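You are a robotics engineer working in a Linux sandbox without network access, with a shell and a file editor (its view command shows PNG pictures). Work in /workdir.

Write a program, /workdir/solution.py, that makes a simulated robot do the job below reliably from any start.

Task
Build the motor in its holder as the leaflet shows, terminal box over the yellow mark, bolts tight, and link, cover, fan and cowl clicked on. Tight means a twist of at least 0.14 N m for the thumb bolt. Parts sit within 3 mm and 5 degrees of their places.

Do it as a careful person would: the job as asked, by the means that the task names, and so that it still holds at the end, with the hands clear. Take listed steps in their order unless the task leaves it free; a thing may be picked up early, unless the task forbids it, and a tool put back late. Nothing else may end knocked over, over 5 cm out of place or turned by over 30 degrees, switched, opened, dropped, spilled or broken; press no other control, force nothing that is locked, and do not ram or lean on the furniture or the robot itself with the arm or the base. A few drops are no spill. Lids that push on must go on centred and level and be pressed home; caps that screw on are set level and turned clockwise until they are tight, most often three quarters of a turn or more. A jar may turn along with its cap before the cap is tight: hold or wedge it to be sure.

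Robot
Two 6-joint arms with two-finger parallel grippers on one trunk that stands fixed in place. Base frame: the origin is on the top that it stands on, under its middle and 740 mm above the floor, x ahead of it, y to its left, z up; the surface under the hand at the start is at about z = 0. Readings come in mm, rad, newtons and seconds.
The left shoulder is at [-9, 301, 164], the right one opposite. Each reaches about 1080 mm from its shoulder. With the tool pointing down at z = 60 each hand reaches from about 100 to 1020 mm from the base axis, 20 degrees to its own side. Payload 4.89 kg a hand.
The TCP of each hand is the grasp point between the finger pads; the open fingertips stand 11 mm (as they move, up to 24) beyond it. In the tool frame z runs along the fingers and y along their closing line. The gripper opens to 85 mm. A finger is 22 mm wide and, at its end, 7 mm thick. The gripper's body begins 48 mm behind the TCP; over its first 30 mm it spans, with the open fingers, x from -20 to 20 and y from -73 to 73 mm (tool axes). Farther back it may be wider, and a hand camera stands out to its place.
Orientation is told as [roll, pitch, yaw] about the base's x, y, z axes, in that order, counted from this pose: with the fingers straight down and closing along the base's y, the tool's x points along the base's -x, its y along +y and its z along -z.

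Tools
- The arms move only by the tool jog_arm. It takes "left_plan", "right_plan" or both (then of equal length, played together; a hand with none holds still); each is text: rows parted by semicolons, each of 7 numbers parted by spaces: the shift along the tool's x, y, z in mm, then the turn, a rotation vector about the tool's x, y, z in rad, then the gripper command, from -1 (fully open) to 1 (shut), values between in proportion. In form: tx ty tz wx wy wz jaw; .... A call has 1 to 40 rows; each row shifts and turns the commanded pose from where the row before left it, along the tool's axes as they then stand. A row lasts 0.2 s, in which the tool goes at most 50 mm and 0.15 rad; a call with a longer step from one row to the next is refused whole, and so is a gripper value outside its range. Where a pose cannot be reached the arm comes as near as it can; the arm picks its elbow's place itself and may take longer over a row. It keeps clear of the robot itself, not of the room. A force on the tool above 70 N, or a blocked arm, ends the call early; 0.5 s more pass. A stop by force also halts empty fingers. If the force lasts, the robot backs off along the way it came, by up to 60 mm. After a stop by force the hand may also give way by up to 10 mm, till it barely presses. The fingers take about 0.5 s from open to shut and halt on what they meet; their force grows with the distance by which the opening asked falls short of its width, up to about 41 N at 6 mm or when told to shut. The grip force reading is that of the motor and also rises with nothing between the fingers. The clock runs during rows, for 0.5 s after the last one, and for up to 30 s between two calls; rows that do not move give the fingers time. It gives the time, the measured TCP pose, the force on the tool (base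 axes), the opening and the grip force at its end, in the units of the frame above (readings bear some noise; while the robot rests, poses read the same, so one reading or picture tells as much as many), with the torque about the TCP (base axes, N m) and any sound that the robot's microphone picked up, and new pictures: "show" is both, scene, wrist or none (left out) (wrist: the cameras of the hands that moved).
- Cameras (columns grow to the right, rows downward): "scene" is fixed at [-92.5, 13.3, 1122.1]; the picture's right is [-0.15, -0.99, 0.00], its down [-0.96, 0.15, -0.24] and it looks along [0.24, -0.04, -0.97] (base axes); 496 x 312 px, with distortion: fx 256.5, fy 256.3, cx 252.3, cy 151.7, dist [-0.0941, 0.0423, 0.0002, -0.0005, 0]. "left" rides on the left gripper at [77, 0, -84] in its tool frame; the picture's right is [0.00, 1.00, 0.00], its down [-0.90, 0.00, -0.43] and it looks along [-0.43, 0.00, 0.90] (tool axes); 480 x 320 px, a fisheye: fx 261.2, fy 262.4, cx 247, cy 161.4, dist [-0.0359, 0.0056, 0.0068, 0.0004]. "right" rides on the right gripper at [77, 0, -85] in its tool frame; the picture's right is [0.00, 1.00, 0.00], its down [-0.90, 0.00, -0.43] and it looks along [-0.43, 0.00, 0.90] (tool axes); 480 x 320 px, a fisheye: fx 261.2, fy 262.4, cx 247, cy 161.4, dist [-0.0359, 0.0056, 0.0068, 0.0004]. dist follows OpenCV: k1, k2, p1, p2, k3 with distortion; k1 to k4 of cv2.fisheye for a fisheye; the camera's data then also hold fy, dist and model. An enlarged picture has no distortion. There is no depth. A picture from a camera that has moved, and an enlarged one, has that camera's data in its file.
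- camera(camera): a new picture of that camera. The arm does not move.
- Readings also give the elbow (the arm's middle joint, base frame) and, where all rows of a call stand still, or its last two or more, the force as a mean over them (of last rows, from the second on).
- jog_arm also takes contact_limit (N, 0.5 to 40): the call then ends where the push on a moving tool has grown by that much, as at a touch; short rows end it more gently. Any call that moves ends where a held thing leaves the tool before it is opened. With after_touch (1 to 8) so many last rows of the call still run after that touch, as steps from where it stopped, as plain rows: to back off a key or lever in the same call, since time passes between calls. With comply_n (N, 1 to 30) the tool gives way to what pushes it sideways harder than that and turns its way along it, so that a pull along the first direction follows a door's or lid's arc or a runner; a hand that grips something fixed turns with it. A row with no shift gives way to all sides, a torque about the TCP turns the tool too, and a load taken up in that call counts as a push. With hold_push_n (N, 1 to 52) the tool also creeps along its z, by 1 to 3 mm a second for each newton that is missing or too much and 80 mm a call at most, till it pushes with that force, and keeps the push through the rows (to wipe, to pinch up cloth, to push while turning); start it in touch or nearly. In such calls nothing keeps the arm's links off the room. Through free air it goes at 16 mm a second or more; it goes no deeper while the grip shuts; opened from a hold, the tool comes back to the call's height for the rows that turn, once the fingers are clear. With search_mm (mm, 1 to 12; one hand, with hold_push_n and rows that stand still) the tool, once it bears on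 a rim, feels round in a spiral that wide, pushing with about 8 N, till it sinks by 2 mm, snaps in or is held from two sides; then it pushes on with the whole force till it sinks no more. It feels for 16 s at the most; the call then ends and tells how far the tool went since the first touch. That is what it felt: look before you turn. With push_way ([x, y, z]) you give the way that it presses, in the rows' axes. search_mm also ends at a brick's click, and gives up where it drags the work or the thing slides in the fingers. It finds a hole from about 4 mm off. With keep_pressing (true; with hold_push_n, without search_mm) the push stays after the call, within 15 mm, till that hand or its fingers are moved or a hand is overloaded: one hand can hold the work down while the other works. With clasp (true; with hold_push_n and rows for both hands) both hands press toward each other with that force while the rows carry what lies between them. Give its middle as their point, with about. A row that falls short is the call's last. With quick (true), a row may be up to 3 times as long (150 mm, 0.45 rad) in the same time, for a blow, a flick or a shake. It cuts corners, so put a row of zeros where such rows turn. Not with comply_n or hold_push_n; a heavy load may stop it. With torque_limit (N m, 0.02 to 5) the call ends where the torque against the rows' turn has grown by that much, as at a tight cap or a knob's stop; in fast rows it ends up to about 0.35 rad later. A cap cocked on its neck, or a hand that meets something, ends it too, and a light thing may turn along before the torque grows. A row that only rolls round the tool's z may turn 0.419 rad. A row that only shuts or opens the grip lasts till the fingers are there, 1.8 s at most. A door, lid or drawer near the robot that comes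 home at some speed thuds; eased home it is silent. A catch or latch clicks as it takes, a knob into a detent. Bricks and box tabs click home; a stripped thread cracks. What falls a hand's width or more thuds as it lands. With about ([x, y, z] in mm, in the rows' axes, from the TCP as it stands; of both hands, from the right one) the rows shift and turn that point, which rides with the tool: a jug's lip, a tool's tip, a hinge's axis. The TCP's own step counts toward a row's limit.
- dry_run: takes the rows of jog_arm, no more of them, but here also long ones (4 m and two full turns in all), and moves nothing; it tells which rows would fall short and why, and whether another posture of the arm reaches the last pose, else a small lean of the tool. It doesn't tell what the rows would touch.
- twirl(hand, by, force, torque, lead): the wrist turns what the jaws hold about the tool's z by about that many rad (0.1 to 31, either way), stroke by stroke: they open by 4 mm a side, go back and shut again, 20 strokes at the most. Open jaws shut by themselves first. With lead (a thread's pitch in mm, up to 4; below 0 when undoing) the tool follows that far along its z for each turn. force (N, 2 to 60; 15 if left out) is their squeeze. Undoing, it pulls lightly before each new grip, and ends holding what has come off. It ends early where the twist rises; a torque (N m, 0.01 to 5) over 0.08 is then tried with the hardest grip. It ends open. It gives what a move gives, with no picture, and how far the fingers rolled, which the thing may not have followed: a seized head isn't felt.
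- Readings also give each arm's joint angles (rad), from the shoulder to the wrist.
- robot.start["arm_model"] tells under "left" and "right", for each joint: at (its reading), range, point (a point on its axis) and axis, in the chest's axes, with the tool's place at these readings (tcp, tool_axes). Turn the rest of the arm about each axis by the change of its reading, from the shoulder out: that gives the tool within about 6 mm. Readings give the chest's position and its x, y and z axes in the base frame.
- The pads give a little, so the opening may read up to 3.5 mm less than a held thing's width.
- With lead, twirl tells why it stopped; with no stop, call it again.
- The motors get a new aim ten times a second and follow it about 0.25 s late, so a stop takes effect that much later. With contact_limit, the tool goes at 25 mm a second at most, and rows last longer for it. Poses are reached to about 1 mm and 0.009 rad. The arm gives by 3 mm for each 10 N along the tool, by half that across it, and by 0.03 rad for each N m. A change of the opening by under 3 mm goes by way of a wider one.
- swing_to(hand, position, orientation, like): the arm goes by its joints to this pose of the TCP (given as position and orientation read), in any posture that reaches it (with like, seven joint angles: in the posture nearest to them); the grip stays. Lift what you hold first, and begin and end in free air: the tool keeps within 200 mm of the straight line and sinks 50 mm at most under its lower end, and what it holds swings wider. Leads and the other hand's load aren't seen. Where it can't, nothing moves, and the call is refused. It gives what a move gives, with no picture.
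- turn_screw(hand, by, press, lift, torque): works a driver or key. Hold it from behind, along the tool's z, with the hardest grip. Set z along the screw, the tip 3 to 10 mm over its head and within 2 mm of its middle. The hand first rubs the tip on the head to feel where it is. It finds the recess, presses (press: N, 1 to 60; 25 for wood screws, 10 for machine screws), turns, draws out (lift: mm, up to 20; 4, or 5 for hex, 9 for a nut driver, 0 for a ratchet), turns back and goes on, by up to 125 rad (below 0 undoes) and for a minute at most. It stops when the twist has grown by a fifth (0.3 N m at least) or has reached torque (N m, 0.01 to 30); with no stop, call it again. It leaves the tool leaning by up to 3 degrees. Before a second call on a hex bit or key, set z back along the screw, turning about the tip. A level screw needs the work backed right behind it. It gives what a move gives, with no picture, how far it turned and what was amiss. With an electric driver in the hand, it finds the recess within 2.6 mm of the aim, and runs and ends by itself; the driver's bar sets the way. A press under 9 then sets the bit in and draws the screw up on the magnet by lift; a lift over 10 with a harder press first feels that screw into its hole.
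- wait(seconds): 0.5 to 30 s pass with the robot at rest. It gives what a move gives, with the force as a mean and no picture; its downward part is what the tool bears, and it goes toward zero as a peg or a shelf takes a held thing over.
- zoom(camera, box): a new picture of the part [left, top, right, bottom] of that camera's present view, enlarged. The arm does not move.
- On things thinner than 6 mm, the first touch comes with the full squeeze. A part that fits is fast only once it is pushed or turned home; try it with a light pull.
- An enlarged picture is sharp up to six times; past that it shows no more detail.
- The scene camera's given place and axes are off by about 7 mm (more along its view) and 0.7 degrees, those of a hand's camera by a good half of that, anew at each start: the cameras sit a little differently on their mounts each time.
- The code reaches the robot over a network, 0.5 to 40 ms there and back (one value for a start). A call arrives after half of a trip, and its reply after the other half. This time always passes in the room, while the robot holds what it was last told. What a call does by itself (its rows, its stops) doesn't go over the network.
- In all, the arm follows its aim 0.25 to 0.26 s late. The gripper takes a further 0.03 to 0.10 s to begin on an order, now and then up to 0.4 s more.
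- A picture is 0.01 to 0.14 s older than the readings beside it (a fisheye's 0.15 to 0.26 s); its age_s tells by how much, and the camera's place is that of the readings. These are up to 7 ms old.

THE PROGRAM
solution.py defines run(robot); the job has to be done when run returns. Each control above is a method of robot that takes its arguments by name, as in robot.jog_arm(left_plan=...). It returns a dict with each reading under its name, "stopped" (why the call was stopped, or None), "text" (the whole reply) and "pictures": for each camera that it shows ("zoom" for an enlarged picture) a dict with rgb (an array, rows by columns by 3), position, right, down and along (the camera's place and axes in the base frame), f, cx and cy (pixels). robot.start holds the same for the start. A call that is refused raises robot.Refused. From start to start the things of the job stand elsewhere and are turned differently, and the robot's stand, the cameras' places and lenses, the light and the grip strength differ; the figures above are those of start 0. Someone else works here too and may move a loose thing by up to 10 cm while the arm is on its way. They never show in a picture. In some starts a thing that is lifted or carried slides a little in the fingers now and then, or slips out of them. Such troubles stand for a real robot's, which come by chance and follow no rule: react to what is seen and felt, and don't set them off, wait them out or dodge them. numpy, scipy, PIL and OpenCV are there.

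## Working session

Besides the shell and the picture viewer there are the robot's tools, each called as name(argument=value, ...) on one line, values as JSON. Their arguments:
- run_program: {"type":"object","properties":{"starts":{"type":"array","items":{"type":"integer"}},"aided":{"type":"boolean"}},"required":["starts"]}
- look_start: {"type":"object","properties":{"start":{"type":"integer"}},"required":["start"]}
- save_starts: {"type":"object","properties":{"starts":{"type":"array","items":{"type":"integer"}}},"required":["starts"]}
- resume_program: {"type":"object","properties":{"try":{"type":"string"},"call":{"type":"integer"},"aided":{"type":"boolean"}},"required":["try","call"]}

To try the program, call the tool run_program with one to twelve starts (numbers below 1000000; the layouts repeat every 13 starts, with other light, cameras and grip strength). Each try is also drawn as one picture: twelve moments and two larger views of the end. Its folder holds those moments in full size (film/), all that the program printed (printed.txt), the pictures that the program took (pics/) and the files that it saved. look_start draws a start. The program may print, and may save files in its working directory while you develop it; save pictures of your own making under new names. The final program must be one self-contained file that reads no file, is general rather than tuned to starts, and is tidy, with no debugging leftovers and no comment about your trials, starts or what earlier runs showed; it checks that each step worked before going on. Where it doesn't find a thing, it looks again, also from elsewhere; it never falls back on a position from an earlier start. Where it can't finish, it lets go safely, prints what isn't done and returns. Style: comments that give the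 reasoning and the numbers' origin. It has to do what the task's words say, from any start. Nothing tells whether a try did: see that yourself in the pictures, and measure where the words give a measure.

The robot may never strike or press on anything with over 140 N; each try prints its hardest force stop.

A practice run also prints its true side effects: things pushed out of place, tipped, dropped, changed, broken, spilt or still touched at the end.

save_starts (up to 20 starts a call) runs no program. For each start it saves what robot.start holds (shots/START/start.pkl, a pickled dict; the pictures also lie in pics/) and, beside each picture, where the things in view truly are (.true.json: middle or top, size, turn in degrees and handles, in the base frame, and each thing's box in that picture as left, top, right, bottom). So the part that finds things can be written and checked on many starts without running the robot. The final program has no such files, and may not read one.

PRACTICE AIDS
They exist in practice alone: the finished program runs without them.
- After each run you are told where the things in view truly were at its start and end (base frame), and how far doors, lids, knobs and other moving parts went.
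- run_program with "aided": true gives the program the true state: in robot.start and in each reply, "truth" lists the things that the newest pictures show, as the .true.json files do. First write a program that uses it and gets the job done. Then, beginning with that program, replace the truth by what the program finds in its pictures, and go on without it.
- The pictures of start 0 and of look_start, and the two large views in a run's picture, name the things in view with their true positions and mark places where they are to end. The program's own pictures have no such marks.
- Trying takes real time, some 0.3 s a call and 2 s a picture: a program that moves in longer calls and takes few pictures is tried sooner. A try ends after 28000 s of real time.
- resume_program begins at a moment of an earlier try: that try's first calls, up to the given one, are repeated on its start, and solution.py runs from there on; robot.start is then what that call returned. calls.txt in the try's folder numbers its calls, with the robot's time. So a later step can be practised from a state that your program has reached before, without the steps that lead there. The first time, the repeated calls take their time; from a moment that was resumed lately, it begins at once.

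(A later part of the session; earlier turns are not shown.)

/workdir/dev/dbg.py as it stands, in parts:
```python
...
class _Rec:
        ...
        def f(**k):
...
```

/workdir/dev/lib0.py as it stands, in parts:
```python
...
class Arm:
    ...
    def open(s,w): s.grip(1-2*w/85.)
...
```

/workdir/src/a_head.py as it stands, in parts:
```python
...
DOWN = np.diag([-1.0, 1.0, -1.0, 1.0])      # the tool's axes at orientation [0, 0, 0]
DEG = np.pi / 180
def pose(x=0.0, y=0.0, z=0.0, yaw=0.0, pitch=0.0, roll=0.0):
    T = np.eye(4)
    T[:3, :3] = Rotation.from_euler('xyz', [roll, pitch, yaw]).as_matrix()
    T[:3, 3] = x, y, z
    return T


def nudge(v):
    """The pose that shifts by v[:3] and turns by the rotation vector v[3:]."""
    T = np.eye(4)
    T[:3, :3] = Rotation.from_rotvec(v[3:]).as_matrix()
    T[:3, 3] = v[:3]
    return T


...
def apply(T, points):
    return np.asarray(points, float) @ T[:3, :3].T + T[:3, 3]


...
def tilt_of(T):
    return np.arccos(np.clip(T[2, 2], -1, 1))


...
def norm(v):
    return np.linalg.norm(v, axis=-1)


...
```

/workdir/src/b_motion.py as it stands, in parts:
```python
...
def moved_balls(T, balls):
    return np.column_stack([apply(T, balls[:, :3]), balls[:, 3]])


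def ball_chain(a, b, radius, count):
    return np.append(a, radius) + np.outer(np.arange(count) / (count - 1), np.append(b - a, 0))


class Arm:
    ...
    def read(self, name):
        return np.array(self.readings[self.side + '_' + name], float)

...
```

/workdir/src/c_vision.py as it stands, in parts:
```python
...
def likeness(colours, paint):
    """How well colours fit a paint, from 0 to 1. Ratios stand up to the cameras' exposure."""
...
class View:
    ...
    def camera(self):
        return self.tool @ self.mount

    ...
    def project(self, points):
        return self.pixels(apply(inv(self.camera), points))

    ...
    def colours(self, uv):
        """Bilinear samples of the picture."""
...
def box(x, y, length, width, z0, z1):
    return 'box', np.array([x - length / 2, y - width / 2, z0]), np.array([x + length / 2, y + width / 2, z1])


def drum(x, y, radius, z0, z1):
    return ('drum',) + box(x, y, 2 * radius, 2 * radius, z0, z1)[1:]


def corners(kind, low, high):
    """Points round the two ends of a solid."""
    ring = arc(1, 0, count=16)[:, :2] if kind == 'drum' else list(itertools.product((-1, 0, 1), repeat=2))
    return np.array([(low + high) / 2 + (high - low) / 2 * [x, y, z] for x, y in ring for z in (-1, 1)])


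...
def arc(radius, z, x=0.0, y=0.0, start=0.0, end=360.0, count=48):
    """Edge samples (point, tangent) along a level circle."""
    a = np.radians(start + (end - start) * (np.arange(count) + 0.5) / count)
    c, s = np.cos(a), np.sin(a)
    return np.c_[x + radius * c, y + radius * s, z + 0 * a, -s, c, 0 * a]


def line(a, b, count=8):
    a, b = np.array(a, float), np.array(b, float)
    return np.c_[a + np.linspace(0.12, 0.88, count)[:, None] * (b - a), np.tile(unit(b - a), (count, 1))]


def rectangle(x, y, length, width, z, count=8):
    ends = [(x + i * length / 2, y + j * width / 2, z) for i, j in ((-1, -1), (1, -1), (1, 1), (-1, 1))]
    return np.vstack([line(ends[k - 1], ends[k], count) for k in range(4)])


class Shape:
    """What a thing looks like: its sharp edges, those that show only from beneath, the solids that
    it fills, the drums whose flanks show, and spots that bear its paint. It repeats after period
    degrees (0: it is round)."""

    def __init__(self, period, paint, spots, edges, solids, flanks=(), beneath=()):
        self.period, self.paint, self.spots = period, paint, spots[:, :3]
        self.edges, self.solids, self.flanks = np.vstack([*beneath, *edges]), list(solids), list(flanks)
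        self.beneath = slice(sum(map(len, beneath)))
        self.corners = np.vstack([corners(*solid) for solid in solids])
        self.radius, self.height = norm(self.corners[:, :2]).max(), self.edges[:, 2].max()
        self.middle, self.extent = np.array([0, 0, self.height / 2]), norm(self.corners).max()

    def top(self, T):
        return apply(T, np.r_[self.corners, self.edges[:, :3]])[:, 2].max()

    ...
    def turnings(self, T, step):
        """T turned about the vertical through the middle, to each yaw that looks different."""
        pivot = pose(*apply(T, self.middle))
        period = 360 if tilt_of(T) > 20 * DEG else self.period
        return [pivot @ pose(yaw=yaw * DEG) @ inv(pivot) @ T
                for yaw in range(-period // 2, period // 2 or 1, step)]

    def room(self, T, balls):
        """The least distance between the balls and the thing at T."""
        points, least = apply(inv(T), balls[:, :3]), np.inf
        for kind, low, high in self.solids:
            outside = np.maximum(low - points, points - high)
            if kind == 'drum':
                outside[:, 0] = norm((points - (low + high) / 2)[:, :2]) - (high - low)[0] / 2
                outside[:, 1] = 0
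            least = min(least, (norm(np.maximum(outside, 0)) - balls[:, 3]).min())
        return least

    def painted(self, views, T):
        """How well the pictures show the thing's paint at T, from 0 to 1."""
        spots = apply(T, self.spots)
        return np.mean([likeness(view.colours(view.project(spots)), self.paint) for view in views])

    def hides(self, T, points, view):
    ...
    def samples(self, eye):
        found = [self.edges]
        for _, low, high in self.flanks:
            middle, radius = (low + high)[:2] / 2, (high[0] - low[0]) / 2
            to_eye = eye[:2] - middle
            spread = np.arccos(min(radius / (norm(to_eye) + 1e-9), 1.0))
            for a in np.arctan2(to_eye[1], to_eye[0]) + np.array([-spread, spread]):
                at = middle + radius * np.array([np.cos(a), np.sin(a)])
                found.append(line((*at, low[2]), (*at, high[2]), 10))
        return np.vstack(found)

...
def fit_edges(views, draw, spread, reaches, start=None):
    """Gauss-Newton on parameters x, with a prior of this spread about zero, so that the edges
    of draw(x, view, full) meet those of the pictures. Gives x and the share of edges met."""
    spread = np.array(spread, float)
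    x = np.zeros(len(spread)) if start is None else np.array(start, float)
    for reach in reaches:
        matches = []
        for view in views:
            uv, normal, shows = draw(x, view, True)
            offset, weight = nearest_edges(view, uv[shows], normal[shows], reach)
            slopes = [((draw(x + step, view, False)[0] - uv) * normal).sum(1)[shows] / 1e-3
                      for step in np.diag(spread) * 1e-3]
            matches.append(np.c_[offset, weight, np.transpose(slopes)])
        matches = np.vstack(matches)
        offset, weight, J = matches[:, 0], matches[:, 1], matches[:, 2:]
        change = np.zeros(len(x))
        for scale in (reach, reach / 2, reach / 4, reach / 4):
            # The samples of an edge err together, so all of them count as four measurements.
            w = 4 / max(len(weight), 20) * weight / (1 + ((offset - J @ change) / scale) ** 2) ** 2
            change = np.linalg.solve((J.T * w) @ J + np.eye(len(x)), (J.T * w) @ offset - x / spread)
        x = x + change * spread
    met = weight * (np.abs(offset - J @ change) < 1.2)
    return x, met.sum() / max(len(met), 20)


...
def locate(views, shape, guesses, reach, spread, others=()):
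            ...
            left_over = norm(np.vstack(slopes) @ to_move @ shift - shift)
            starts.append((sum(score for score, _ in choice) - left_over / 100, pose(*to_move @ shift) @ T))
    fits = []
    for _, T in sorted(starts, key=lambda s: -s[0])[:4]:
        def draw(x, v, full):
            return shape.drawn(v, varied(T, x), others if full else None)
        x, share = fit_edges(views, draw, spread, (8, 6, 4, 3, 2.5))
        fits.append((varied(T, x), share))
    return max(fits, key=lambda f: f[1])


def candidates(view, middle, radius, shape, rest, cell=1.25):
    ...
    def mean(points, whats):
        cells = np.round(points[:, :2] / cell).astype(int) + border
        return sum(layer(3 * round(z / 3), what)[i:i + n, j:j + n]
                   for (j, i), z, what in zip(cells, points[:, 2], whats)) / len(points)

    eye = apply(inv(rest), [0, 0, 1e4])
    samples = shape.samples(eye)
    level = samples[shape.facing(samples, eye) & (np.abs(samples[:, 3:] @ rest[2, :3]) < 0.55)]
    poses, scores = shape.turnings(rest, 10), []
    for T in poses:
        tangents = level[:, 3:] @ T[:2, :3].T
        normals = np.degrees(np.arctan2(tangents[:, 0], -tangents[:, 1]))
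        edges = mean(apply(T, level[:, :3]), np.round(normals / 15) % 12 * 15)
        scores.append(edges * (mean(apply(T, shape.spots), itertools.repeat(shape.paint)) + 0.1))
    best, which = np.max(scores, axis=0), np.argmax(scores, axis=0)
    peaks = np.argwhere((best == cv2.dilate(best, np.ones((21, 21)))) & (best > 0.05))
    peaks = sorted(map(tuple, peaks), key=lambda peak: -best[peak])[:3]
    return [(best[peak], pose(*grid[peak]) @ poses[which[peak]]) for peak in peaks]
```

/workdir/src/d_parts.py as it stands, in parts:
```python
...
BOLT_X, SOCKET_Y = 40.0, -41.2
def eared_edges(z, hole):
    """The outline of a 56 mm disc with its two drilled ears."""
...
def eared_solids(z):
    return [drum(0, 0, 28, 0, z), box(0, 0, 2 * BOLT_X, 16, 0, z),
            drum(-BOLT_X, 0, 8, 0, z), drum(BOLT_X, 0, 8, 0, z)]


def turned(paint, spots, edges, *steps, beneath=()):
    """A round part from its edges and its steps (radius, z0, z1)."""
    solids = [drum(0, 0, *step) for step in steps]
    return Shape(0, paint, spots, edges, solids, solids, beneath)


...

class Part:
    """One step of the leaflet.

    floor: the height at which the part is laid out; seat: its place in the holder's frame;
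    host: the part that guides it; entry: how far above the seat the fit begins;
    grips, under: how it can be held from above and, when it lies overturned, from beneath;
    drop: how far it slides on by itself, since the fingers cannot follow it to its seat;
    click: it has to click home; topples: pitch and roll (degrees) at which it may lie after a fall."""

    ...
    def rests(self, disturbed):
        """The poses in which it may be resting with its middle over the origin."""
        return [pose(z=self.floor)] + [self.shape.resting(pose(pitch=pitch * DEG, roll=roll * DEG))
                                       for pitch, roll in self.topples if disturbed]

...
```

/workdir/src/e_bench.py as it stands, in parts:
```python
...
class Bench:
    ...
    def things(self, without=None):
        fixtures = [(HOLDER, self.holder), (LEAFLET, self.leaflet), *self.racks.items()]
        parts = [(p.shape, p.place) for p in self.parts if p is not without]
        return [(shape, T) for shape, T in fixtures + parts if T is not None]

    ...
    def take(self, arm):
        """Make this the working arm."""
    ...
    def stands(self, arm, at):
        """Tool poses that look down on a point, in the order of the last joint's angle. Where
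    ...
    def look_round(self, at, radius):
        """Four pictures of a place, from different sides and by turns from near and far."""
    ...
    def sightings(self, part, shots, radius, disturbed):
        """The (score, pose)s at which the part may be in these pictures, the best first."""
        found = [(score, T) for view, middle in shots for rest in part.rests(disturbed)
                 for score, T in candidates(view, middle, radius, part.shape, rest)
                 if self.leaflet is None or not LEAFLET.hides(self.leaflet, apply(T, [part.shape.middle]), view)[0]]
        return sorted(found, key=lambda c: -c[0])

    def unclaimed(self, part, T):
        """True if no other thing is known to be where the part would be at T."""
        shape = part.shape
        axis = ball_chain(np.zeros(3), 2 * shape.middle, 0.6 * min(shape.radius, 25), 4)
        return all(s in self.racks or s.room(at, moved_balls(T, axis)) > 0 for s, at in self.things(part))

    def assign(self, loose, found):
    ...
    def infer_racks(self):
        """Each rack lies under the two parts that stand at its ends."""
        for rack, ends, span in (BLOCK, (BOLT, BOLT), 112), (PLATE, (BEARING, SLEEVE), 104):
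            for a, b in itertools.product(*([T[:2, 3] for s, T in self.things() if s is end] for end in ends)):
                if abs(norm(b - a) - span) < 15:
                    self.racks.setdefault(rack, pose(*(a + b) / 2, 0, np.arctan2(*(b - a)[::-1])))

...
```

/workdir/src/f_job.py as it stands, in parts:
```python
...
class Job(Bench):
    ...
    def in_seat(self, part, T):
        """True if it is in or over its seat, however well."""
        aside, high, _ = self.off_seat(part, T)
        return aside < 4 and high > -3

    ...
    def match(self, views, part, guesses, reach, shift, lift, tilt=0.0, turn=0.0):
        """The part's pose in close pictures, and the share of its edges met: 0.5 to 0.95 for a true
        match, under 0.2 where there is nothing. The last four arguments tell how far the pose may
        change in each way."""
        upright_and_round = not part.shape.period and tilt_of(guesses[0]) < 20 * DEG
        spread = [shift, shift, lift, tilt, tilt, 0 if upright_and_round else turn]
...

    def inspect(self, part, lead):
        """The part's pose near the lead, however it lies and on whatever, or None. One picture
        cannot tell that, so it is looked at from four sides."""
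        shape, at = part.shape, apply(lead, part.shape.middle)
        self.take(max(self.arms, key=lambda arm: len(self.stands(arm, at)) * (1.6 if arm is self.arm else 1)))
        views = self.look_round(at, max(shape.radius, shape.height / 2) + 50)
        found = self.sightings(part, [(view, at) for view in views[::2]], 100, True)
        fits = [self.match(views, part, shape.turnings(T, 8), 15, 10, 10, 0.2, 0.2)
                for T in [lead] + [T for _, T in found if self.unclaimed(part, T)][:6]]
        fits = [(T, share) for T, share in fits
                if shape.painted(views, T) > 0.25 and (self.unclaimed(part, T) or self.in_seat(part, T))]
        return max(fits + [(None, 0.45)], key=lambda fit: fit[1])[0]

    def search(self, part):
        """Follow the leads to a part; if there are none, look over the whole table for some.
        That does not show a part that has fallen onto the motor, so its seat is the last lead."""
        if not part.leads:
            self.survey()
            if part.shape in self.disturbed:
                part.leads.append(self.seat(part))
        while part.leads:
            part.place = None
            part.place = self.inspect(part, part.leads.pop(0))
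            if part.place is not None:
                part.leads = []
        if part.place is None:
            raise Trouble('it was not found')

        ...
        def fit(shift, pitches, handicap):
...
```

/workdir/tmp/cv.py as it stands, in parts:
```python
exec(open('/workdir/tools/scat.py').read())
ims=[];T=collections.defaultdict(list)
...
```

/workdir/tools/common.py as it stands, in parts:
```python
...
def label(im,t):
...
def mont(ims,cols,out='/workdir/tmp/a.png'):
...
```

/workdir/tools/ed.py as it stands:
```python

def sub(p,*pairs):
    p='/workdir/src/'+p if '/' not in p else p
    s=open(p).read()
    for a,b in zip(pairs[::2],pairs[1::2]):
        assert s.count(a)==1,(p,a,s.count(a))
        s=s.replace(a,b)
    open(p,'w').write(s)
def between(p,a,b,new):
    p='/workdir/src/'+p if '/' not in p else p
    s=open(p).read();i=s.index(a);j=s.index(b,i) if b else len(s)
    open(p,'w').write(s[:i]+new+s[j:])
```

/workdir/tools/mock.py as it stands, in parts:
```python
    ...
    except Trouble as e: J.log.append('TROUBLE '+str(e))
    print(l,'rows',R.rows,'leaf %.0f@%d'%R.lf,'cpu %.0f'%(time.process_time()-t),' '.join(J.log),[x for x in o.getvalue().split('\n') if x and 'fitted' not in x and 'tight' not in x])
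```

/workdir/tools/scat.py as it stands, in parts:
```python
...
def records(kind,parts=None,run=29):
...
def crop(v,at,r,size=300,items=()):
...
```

View /workdir/tmp/a.png

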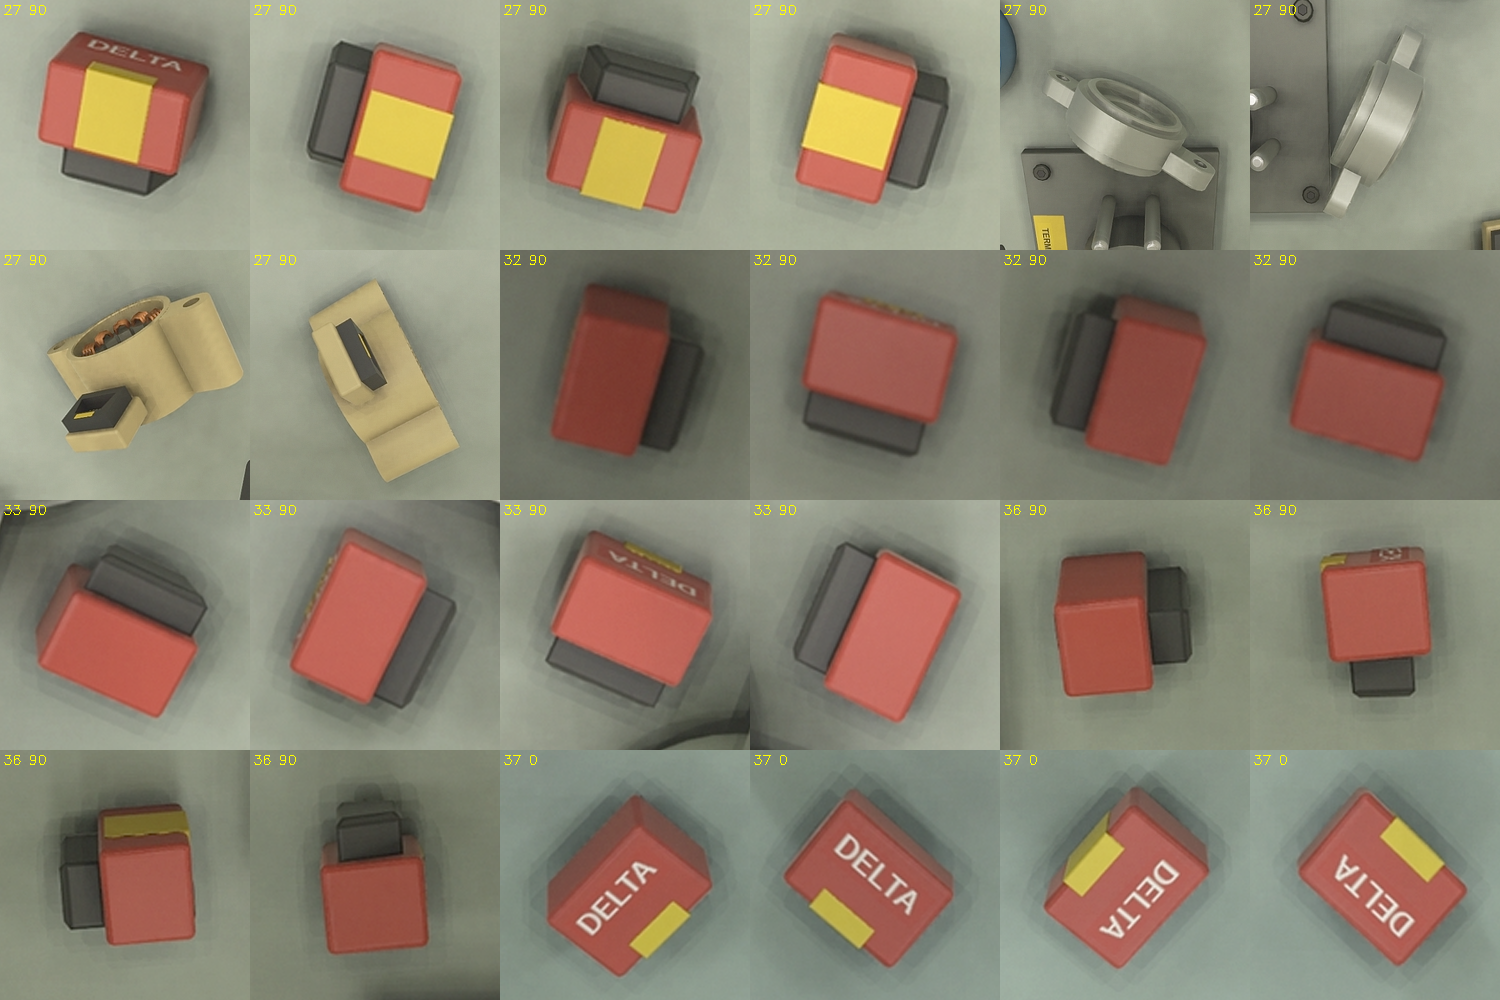

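```bash
cd /workdir && export OMP_NUM_THREADS=1 OPENBLAS_NUM_THREADS=1 && cp -r src old/src_v4 && python - <<'E'
exec(open('tools/ed.py').read())
sub('c_vision.py',
'''    it fills, the drums whose flanks show, and spots that bear its paint. It repeats after period
    degrees (0: it is round)."""

    def __init__(self, period, paint, spots, edges, solids, flanks=(), beneath=()):
        self.period, self.paint, self.spots = period, paint, spots[:, :3]
''','''    it fills, the drums whose flanks show, and for each of its paints some spots that appear in it.
    It repeats after period degrees (0: it is round)."""

    def __init__(self, period, paints, edges, solids, flanks=(), beneath=()):
        self.period, self.paints = period, {paint: spots[:, :3] for paint, spots in paints.items()}
''',
'''        """How well the pictures show the thing's paint at T, from 0 to 1."""
        spots = apply(T, self.spots)
        return np.mean([likeness(view.colours(view.project(spots)), self.paint) for view in views])
''','''        """How well the pictures show the thing's paints at T, from 0 to 1."""
        return np.mean([likeness(view.colours(view.project(apply(T, spots))), paint).mean()
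                        for view in views for paint, spots in self.paints.items()])
''',
'''    def room(self, T, balls):''','''    def lookalikes(self, T):
        """T, and the quarter and half turns from it that leave the thing's outline much the same."""
        size = np.r_[np.ptp(self.corners[:, :2], axis=0), self.height]
        turns = Rotation.create_group('O') if self.period else Rotation.create_group('C2', 'X')
        return [T @ pose(*self.middle) @ nudge(np.r_[0, 0, 0, turn.as_rotvec()]) @ pose(*-self.middle)
                for turn in turns if np.abs(np.abs(turn.apply(size)) - size).max() < 6.5]

    def room(self, T, balls):''',
"line((*at, low[2]), (*at, high[2]), 10))","line((*at, low[2]), (*at, high[2]), max(10, int(high[2] - low[2]) // 3)))",
'''    return max(fits, key=lambda f: f[1])
''','''    return max(fits, key=lambda fit: fit[1] + 0.3 * shape.painted(views, fit[0]))
''',
'''        scores.append(edges * (mean(apply(T, shape.spots), itertools.repeat(shape.paint)) + 0.1))
''','''        paints = [mean(apply(T, spots), itertools.repeat(paint)) for paint, spots in shape.paints.items()]
        scores.append(edges * (np.mean(paints, axis=0) + 0.1))
''',
"return x, met.sum() / max(len(met), 20)","return x, met.sum() / max(len(met), 20 * len(views))")
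between('d_parts.py','def turned(','class Part:','''def turned(paints, edges, *steps, beneath=()):
    """A round part from its edges and its steps (radius, z0, z1)."""
    solids = [drum(0, 0, *step) for step in steps]
    return Shape(0, paints, edges, solids, solids, beneath)


def block_edges(length, width, z0, z1):
    uprights = [(i * length / 2, j * width / 2) for i in (-1, 1) for j in (-1, 1)]
    return ([rectangle(0, 0, length, width, z, 10) for z in (z0, z1)]
            + [line((*c, z0), (*c, z1), 6) for c in uprights])


def rack(length, width, height):
    return Shape(180, {}, block_edges(length, width, 0, height), [box(0, 0, length, width, 0, height)])


PINS = [drum(i * 40.1, j * 12.6, 4, 7, 54) for i in (-1, 1) for j in (-1, 1)]
HOLDER = Shape(360, {'yellow': rectangle(0, -49.1, 54, 12, 7.5, 4)},
               [rectangle(0, -49.1, 60.3, 18.25, 7.5, 16), rectangle(0, -4.15, 139.8, 108.6, 7.2),
                arc(30.1, 37.4), arc(19.3, 36.4)],
               [drum(0, 0, 30.1, 0, 36.4), box(0, -4.15, 139.8, 108.6, 0, 7.2)] + PINS, PINS)
BLOCK = rack(150, 50, 34)       # the rotor and the bolts stand in this
PLATE = rack(150, 60, 5)        # the bearings and the sleeve lie on this
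# The leaflet, y running up the sheet from its lower edge: its border, the lines between the lower
# panels, and the dark last panel. The solid takes in its stand and a margin.
LEAFLET = Shape(360, {'grey': line((-200, 4, 0), (200, 4, 0))},
                [line((-270, y, 0), (270, y, 0), 30) for y in (0, 89, 176)]
                + [line((x, -15, 0), (x, 190, 0), 10) for x in (-210, -122, -41, 41, 122, 210)]
                + [rectangle(161, 40, 74, 56, 0, 6)], [box(0, 162, 436, 340, -12, 0)])
DRIVE_SHIELD = Shape(180, {'blue': arc(25.7, 14, count=16)},
                     eared_edges(13.1, 3.05) + [arc(23.3, 16.3), arc(21.0, 16.3), arc(17.5, 18),
                                                arc(14.25, 18), arc(5.73, 12.4, count=24)],
                     eared_solids(12.4), beneath=eared_edges(4.9, 3.1) + [arc(18, 0), arc(5.65, 0, count=24)])
BEARING = turned({'red': arc(9.1, 8, count=16)},
                 [arc(13, 7.4), arc(11.1, 8), arc(7.2, 8), arc(5.35, 7.4, count=24)], (13, 0, 7.4))
STATOR = Shape(360, {'yellow': np.r_[arc(26.2, 40, count=12), line((-4, -48.8, 25), (4, -48.8, 25), 4)]},
               eared_edges(40, 3.6) + [arc(24.5, 40), rectangle(0, SOCKET_Y, 25, 19, 25),
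                                       rectangle(0, -48.8, 10.1, 2.75, 25, 4)],
               eared_solids(40) + [box(0, SOCKET_Y, 25, 19, 10, 25), box(0, SOCKET_Y, 30, 24, 10, 18)],
               beneath=eared_edges(0, 3.6) + [arc(24.5, 0), rectangle(0, SOCKET_Y, 30, 24, 10, 16)])
LINK = Shape(360, {'red': np.vstack([line((x, -5, 15), (x, 2, 15), 4) for x in (-8, 8)]),
                   'yellow': line((-4, -6.5, 19), (4, -6.5, 19), 4)},
             block_edges(21.8, 15.9, 7, 19.6) + block_edges(18, 10, 0.5, 7)[:1] + block_edges(18, 10, 0, 7)[2:]
             + [rectangle(0, -6, 10.1, 3.8, 20.1)] + [line((x, -8.1, 7), (x, -8.1, 20)) for x in (-5.05, 5.05)],
             [box(0, 0, 21.8, 15.9, 7, 19.6), box(0, 0, 18, 10, 0.5, 7)])
# The seam under the cover's top tells which way up it lies.
COVER = Shape(180, {'black': rectangle(0, 0, 20, 12, 17, 4)},
              block_edges(29.9, 24, 0, 24.5) + [rectangle(0, 0, 29.9, 24, 22.4, 10)],
              [box(0, 0, 29.9, 24, 0, 24.5)], beneath=[rectangle(0, 0, 26, 20, 0, 10)])
ROTOR = turned({'grey': arc(11, 58, count=16)},
               [arc(3, 108, count=20), arc(4, 107, count=16), arc(5, 92.6, count=32), arc(15.9, 63),
                arc(15.9, 45), arc(7, 42, count=32), arc(4.96, 1, count=16), arc(4, 0, count=20)],
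               (3.95, 92.6, 107), (4.96, 63, 92.6), (15.9, 45, 63), (4.96, 1, 42))
SLEEVE = turned({'yellow': arc(6.7, 8, count=16)}, [arc(8, 10), arc(5.9, 10), arc(8, 0, count=24)], (8, 0, 10),
                beneath=[arc(5.9, 0)])
REAR_SHIELD = Shape(180, {'grey': arc(14, 20, count=16)},
                    eared_edges(19.9, 3.4) + [arc(25.1, 25), arc(22.3, 25.8), arc(5.7, 20.2, count=24)],
                    eared_solids(19.9) + [drum(0, 0, 25, 20, 25)],
                    beneath=eared_edges(10.7, 3.5)[2:] + [arc(28, 4.3), arc(23.2, 0), arc(20.75, 0),
                                                          arc(17.5, 7.1), arc(14.35, 7.1)])
BOLT = turned({'black': arc(5, 72, count=12)}, [arc(9.6, 77), arc(9.75, 65.1), arc(6, 61, count=24)],
              (9.85, 65.1, 77), (2.9, 0, 61))
FAN = Shape(0, {'grey': arc(6, 18, count=12)}, [arc(7.5, 18), arc(4.25, 18, count=32), arc(21.5, 2)],
            [drum(0, 0, 7.5, 0, 18), drum(0, 0, 21.5, 0, 2)], [drum(0, 0, 7.5, 10, 18)],
            beneath=[arc(21.5, 0), arc(4.25, 0, count=24)])
COWL = turned({'blue': np.r_[arc(24.8, 22, count=12), arc(4, 22, count=4)]},
              [arc(27.95, 25), arc(9, 25, count=24), arc(21.65, 25), arc(27.95, 0)], (27.95, 0, 25),
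              beneath=[arc(26, 0), arc(9, 23, count=24)])


''')
sub('e_bench.py',"for rack, ends, span in","for shape, ends, span in","self.racks.setdefault(rack,","self.racks.setdefault(shape,",
'''        """True if no other thing is known to be where the part would be at T."""
        shape = part.shape
        axis = ball_chain(np.zeros(3), 2 * shape.middle, 0.6 * min(shape.radius, 25), 4)
        return all(s in self.racks or s.room(at, moved_balls(T, axis)) > 0 for s, at in self.things(part))
''','''        """True if no other thing is known to be where the part would be at T, but a rack that it
        may stand in."""
        shape, upright = part.shape, tilt_of(T) < 20 * DEG
        axis = moved_balls(T, ball_chain(0.5 * shape.middle, 1.5 * shape.middle, 0.4 * min(shape.radius, 25), 4))
        return all(s in self.racks and upright or s.room(at, axis) > 0 for s, at in self.things(part))
''')
between('f_job.py','    def inspect(self','    def search(self','''    def identify(self, part, views, lead):
        """The part's pose in close pictures of the lead's surroundings, and how good a match that is."""
        shape, steepest = part.shape, max(map(tilt_of, part.rests(True))) + 25 * DEG

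        def possible(T):
            return (tilt_of(T) < steepest and shape.top(DOWN @ T) < 5 and shape.painted(views, T) > 0.25
                    and (self.unclaimed(part, T) or self.in_seat(part, T)))

        def merit(T):       # fitted to each picture alone, since they disagree by some tenths of a mm
            shares = [self.match([view], part, [T], 1, 1, 0.5, 0.02, 0.02)[1] for view in views]
            return np.mean(shares) * (0.7 + 0.3 * shape.painted(views, T))

        # What lies on something looks like a part on the table farther along the line of sight.
        groups = [shape.turnings(lead, 8)]
        for view in views[::2]:
            for _, T in self.sightings(part, [(view, apply(lead, shape.middle))], 100, True)[:4]:
                ray = view.camera[:3, 3] - apply(T, shape.middle)
                groups.append([pose(*ray * z / ray[2]) @ T for z in range(0, 90, 17)])
        fits = [self.match(views, part, guesses, 12, 10, 10, 0.2, 0.2) for guesses in groups]
        best = max([fit for fit in fits if possible(fit[0])] + [(lead, 0)], key=lambda fit: fit[1])[0]
        fits = [self.match(views, part, [T], 3, 3, 3, 0.1, 0.1)[0] for T in shape.lookalikes(best)]
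        return max([(T, merit(T)) for T in fits if possible(T)] + [(None, 0)], key=lambda fit: fit[1])

    def inspect(self, part, lead):
        """The part's pose near the lead, however it lies and on whatever, or None. One picture
        cannot tell that, so it is looked at from four sides; twice, if it was at their border."""
        shape = part.shape
        for _ in range(2):
            at = apply(lead, shape.middle)
            self.take(max(self.arms, key=lambda arm: len(self.stands(arm, at)) * (1.6 if arm is self.arm else 1)))
            lead, merit = self.identify(part, self.look_round(at, max(shape.radius, shape.height / 2) + 50), lead)
            if merit < 0.2 or norm(apply(lead, shape.middle) - at) < 35:
                break
        return lead if merit > 0.45 else None

''')
E
cat > tools/idt.py <<'E'
exec(open('/workdir/tools/scat.py').read())
import inspect as _I
src=open('/workdir/src/f_job.py').read();i=src.index('    def identify');j=src.index('    def inspect')
import textwrap
code=textwrap.dedent(src[i:j]).replace("    return max([(T, merit(T))","    self.dbg=sorted([(round(float(merit(T)),2),T) for T in fits if possible(T)],key=lambda x:-x[0])\n    return max([(T, merit(T))")
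exec(code);Job.identify=identify
parts=[int(a) for a in sys.argv[1].split(',')];ims=[]
for J,d,vs in records('inspect',parts):
    p=J.parts[d['part']];t=d['truth'];t0=time.process_time()
    T,m=J.identify(p,vs,pose(*d['lead'][:2]))
    o='%d %-11s true %s'%(d['start'],p.name,t and (t['tilt'],int(t['centre'][2])))
    if T is not None:
        same=lambda A:norm(A[:3,2]-T[:3,2])<.5 and (not p.shape.period or abs(A[:3,0]@T[:3,0])>.8 and (p.shape.period==180 or A[:3,0]@T[:3,0]>0))
        mid=apply(T,p.shape.middle+[0,-12.5*(p.name=='stator'),0])
        o+=' merit %.2f next %.2f tilt %.0f err %s'%(m,max([a for a,A in J.dbg if not same(A)]+[0]),tilt_of(T)/DEG,t and (mid-t['centre']).round(1))
        if m>.2: ims.append(label(crop(vs[0],mid,1.25*max(p.shape.radius,p.shape.height/2),250,[(p.shape,T)]),'%d %.2f'%(d['start'],m)))
    print(o,'cpu %.0f'%(time.process_time()-t0),flush=True)
mont(ims,6,'/workdir/tmp/%s.png'%(sys.argv[2] if len(sys.argv)>2 else 'a'))
E
(timeout 550 python tools/idt.py 5,9,10,6,11 a > tmp/i1.txt 2>&1 &  timeout 550 python tools/idt.py 3,4,12,8,2 b > tmp/i2.txt 2>&1; wait); sort -k2,3 -s tmp/i1.txt; sort -k2,2 -s tmp/i2.txt
```

```text
27 fan         true (0, 9) merit 0.96 next 0.38 tilt 0 err [-0.5 -0.   0.3] cpu 7
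28 fan         true (0, 9) merit 0.96 next 0.39 tilt 0 err [-0.7 -0.2 -0.4] cpu 7
31 fan         true (0, 9) merit 0.96 next 0.00 tilt 0 err [-0.3 -0.4 -0.2] cpu 7
32 fan         true (0, 9) merit 0.96 next 0.00 tilt 0 err [-0.5  0.7 -0.7] cpu 7
33 fan         true (0, 9) merit 0.97 next 0.00 tilt 0 err [ 0.1  0.2 -1.1] cpu 7
36 fan         true (0, 9) merit 0.96 next 0.00 tilt 0 err [ 0.1  0.2 -0.4] cpu 7
37 fan         true (0, 9) merit 0.96 next 0.00 tilt 0 err [-0.4 -0.4 -0.2] cpu 7
27 first bolt  true (84, 7) merit 0.73 next 0.00 tilt 84 err [ 0.   0.3 -0.3] cpu 8
28 first bolt  true (84, 7) merit 0.74 next 0.00 tilt 83 err [-0.7 -0.1 -0.4] cpu 8
31 first bolt  true (84, 7) merit 0.80 next 0.00 tilt 84 err [-0.2  0.6  0.7] cpu 7
32 first bolt  true (84, 7) merit 0.65 next 0.00 tilt 83 err [ 1.1 -1.1 -0.7] cpu 7
33 first bolt  true (84, 7) merit 0.77 next 0.00 tilt 84 err [ 0.4  0.5 -0.9] cpu 7
34 first bolt  true (84, 7) merit 0.71 next 0.00 tilt 83 err [ 0.5  0.1 -0.4] cpu 7
36 first bolt  true (84, 7) merit 0.78 next 0.00 tilt 85 err [-0.6 -0.1  0.2] cpu 7
37 first bolt  true (84, 7) merit 0.77 next 0.00 tilt 84 err [-0.8 -0.1 -1.1] cpu 7
27 rotor       true (90, 16) merit 0.67 next 0.53 tilt 90 err [ 0.3 -0.3 -1.4] cpu 11
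28 rotor       true (90, 16) merit 0.58 next 0.48 tilt 90 err [ 0.5  0.4 -0.7] cpu 12
31 rotor       true (90, 16) merit 0.61 next 0.55 tilt 89 err [ 0.4 -0.1 -0.5] cpu 11
32 rotor       true (90, 16) merit 0.55 next 0.51 tilt 90 err [-0.2  0.1 -2.1] cpu 12
33 rotor       true (90, 16) merit 0.58 next 0.54 tilt 90 err [-0.4  0.5 -1.2] cpu 11
34 rotor       true (90, 16) merit 0.49 next 0.46 tilt 90 err [ 0.1 -0.6 -1.1] cpu 11
36 rotor       true (90, 16) merit 0.52 next 0.00 tilt 89 err [-0.9 -0.1 -1.3] cpu 10
37 rotor       true (90, 16) merit 0.58 next 0.51 tilt 90 err [-0.7 -0.2 -2.2] cpu 11
27 second bolt true (84, 7) merit 0.74 next 0.00 tilt 82 err [-0.5 -0.5 -3.1] cpu 6
28 second bolt true (84, 7) merit 0.75 next 0.00 tilt 83 err [-83.3 -39.3  -1.9] cpu 6
31 second bolt true (84, 7) merit 0.79 next 0.00 tilt 83 err [-64.3   7.5  -0.1] cpu 6
32 second bolt true (84, 7) merit 0.65 next 0.00 tilt 84 err [-0.1 -0.4 -0.1] cpu 6
33 second bolt true (84, 7) merit 0.74 next 0.00 tilt 82 err [-0.3  0.3 -2.2] cpu 6
36 second bolt true (84, 7) merit 0.72 next 0.00 tilt 84 err [-0.  -0.6 -0.8] cpu 5
37 second bolt true (84, 7) merit 0.79 next 0.29 tilt 84 err [-0.3  0.1  0.5] cpu 6
27 sleeve      true (0, 5) merit 0.88 next 0.00 tilt 0 err [-0.  -0.7 -1. ] cpu 5
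28 sleeve      true (0, 5) merit 0.89 next 0.00 tilt 1 err [-0.2  0.4 -0.1] cpu 5
31 sleeve      true (90, 7) merit 0.44 next 0.43 tilt 87 err [-1.1  0.4 -0.7] cpu 7
32 sleeve      true (0, 5) merit 0.76 next 0.00 tilt 2 err [ 0.1 -0.2 -0.6] cpu 6
33 sleeve      true (90, 7) merit 0.41 next 0.33 tilt 96 err [ 0.5 -1.8 -2.6] cpu 6
36 sleeve      true (90, 7) merit 0.73 next 0.70 tilt 92 err [0.1 0.1 0.2] cpu 5
37 sleeve      true (90, 7) merit 0.33 next 0.00 tilt 1 err [-0.7  0.  -1.4] cpu 6
27 cover       true (90, 15) merit 0.78 next 0.55 tilt 89 err [-0.2 -0.3  1.4] cpu 22
28 cover       true (90, 15) merit 0.64 next 0.51 tilt 89 err [ 0.  -0.  -0.5] cpu 23
31 cover       true (0, 13) merit 0.81 next 0.61 tilt 0 err [-0.2 -0.3 -0.7] cpu 18
32 cover       true (90, 15) merit 0.71 next 0.64 tilt 91 err [ 0.1  0.  -0.1] cpu 20
33 cover       true (0, 13) merit 0.71 next 0.68 tilt 1 err [-0.2  0.3 -1. ] cpu 17
34 cover       true (90, 12) merit 0.78 next 0.69 tilt 90 err [ 0.1  0.2 -0.2] cpu 18
36 cover       true (146, 19) merit 0.41 next 0.40 tilt 89 err [ 2.2 -2.8 -2.5] cpu 22
37 cover       true (180, 13) merit 0.77 next 0.77 tilt 1 err [-0.5 -0.1 -0. ] cpu 18
27 cowl        true (0, 13) merit 0.85 next 0.42 tilt 1 err [-0.  -0.4 -1.2] cpu 8
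28 cowl        true (180, 13) merit 0.77 next 0.51 tilt 180 err [ 0.  -0.2 -1. ] cpu 8
31 cowl        true (90, 28) merit 0.82 next 0.66 tilt 90 err [-0.1  0.1 -1. ] cpu 7
32 cowl        true (180, 13) merit 0.77 next 0.51 tilt 180 err [-0.2  0.7 -1.5] cpu 8
33 cowl        true (180, 13) merit 0.80 next 0.53 tilt 180 err [ 0.2  0.2 -1.5] cpu 7
36 cowl        true (0, 13) merit 0.80 next 0.43 tilt 0 err [-0.4  0.3 -0.4] cpu 6
37 cowl        true (180, -727) cpu 2
27 link        true (90, 8) merit 0.66 next 0.65 tilt 2 err [ 0.2  2.5 -3. ] cpu 21
28 link        true (0, -730) cpu 18
31 link        true (90, 8) merit 0.69 next 0.64 tilt 4 err [ 1.5  5.8 -2.2] cpu 23
32 link        true (90, 8) merit 0.40 next 0.36 tilt 88 err [ 0.5  0.  -0.8] cpu 21
33 link        true (90, 8) merit 0.51 next 0.45 tilt 89 err [ 0.1  0.2 -0.9] cpu 21
36 link        true (90, 11) merit 0.57 next 0.52 tilt 89 err [-0.5  0.4 -1.4] cpu 21
37 link        true (0, 10) merit 0.80 next 0.51 tilt 2 err [-0.4  0.1 -0.4] cpu 22
27 rear shield true (90, 28) merit 0.21 next 0.00 tilt 179 err [  2.3  -4.2 -13.4] cpu 13
28 rear shield true (180, 13) merit 0.89 next 0.00 tilt 180 err [-0.2  0.6 -0.7] cpu 12
31 rear shield true (0, 13) merit 0.89 next 0.48 tilt 0 err [ 0.5 -0.2 -1.2] cpu 11
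33 rear shield true (180, 13) merit 0.89 next 0.57 tilt 180 err [ 0.  -0.1 -0.9] cpu 11
37 rear shield true (0, 13) merit 0.82 next 0.45 tilt 0 err [-0.2 -0.2 -1.6] cpu 11
27 stator      true (90, 39) merit 0.21 next 0.12 tilt 179 err [ 4.8  9.4 -1.3] cpu 12
28 stator      true (90, 39) merit 0.17 next 0.14 tilt 179 err [-8.1  4.   1.7] cpu 11
31 stator      true (0, 20) merit 0.93 next 0.72 tilt 0 err [-0.4  0.3 -0.4] cpu 9
32 stator      true (90, 39) merit 0.14 next 0.10 tilt 178 err [ 9.   5.5 -2.6] cpu 12
33 stator      true (90, 40) merit 0.20 next 0.14 tilt 179 err [-6.8 -7.3 -7.4] cpu 11
36 stator      true (0, 20) merit 0.95 next 0.69 tilt 0 err [-0.4  0.  -1.3] cpu 10
37 stator      true (90, 39) merit 0.18 next 0.12 tilt 177 err [ 6.4 -3.2  7.4] cpu 11
```

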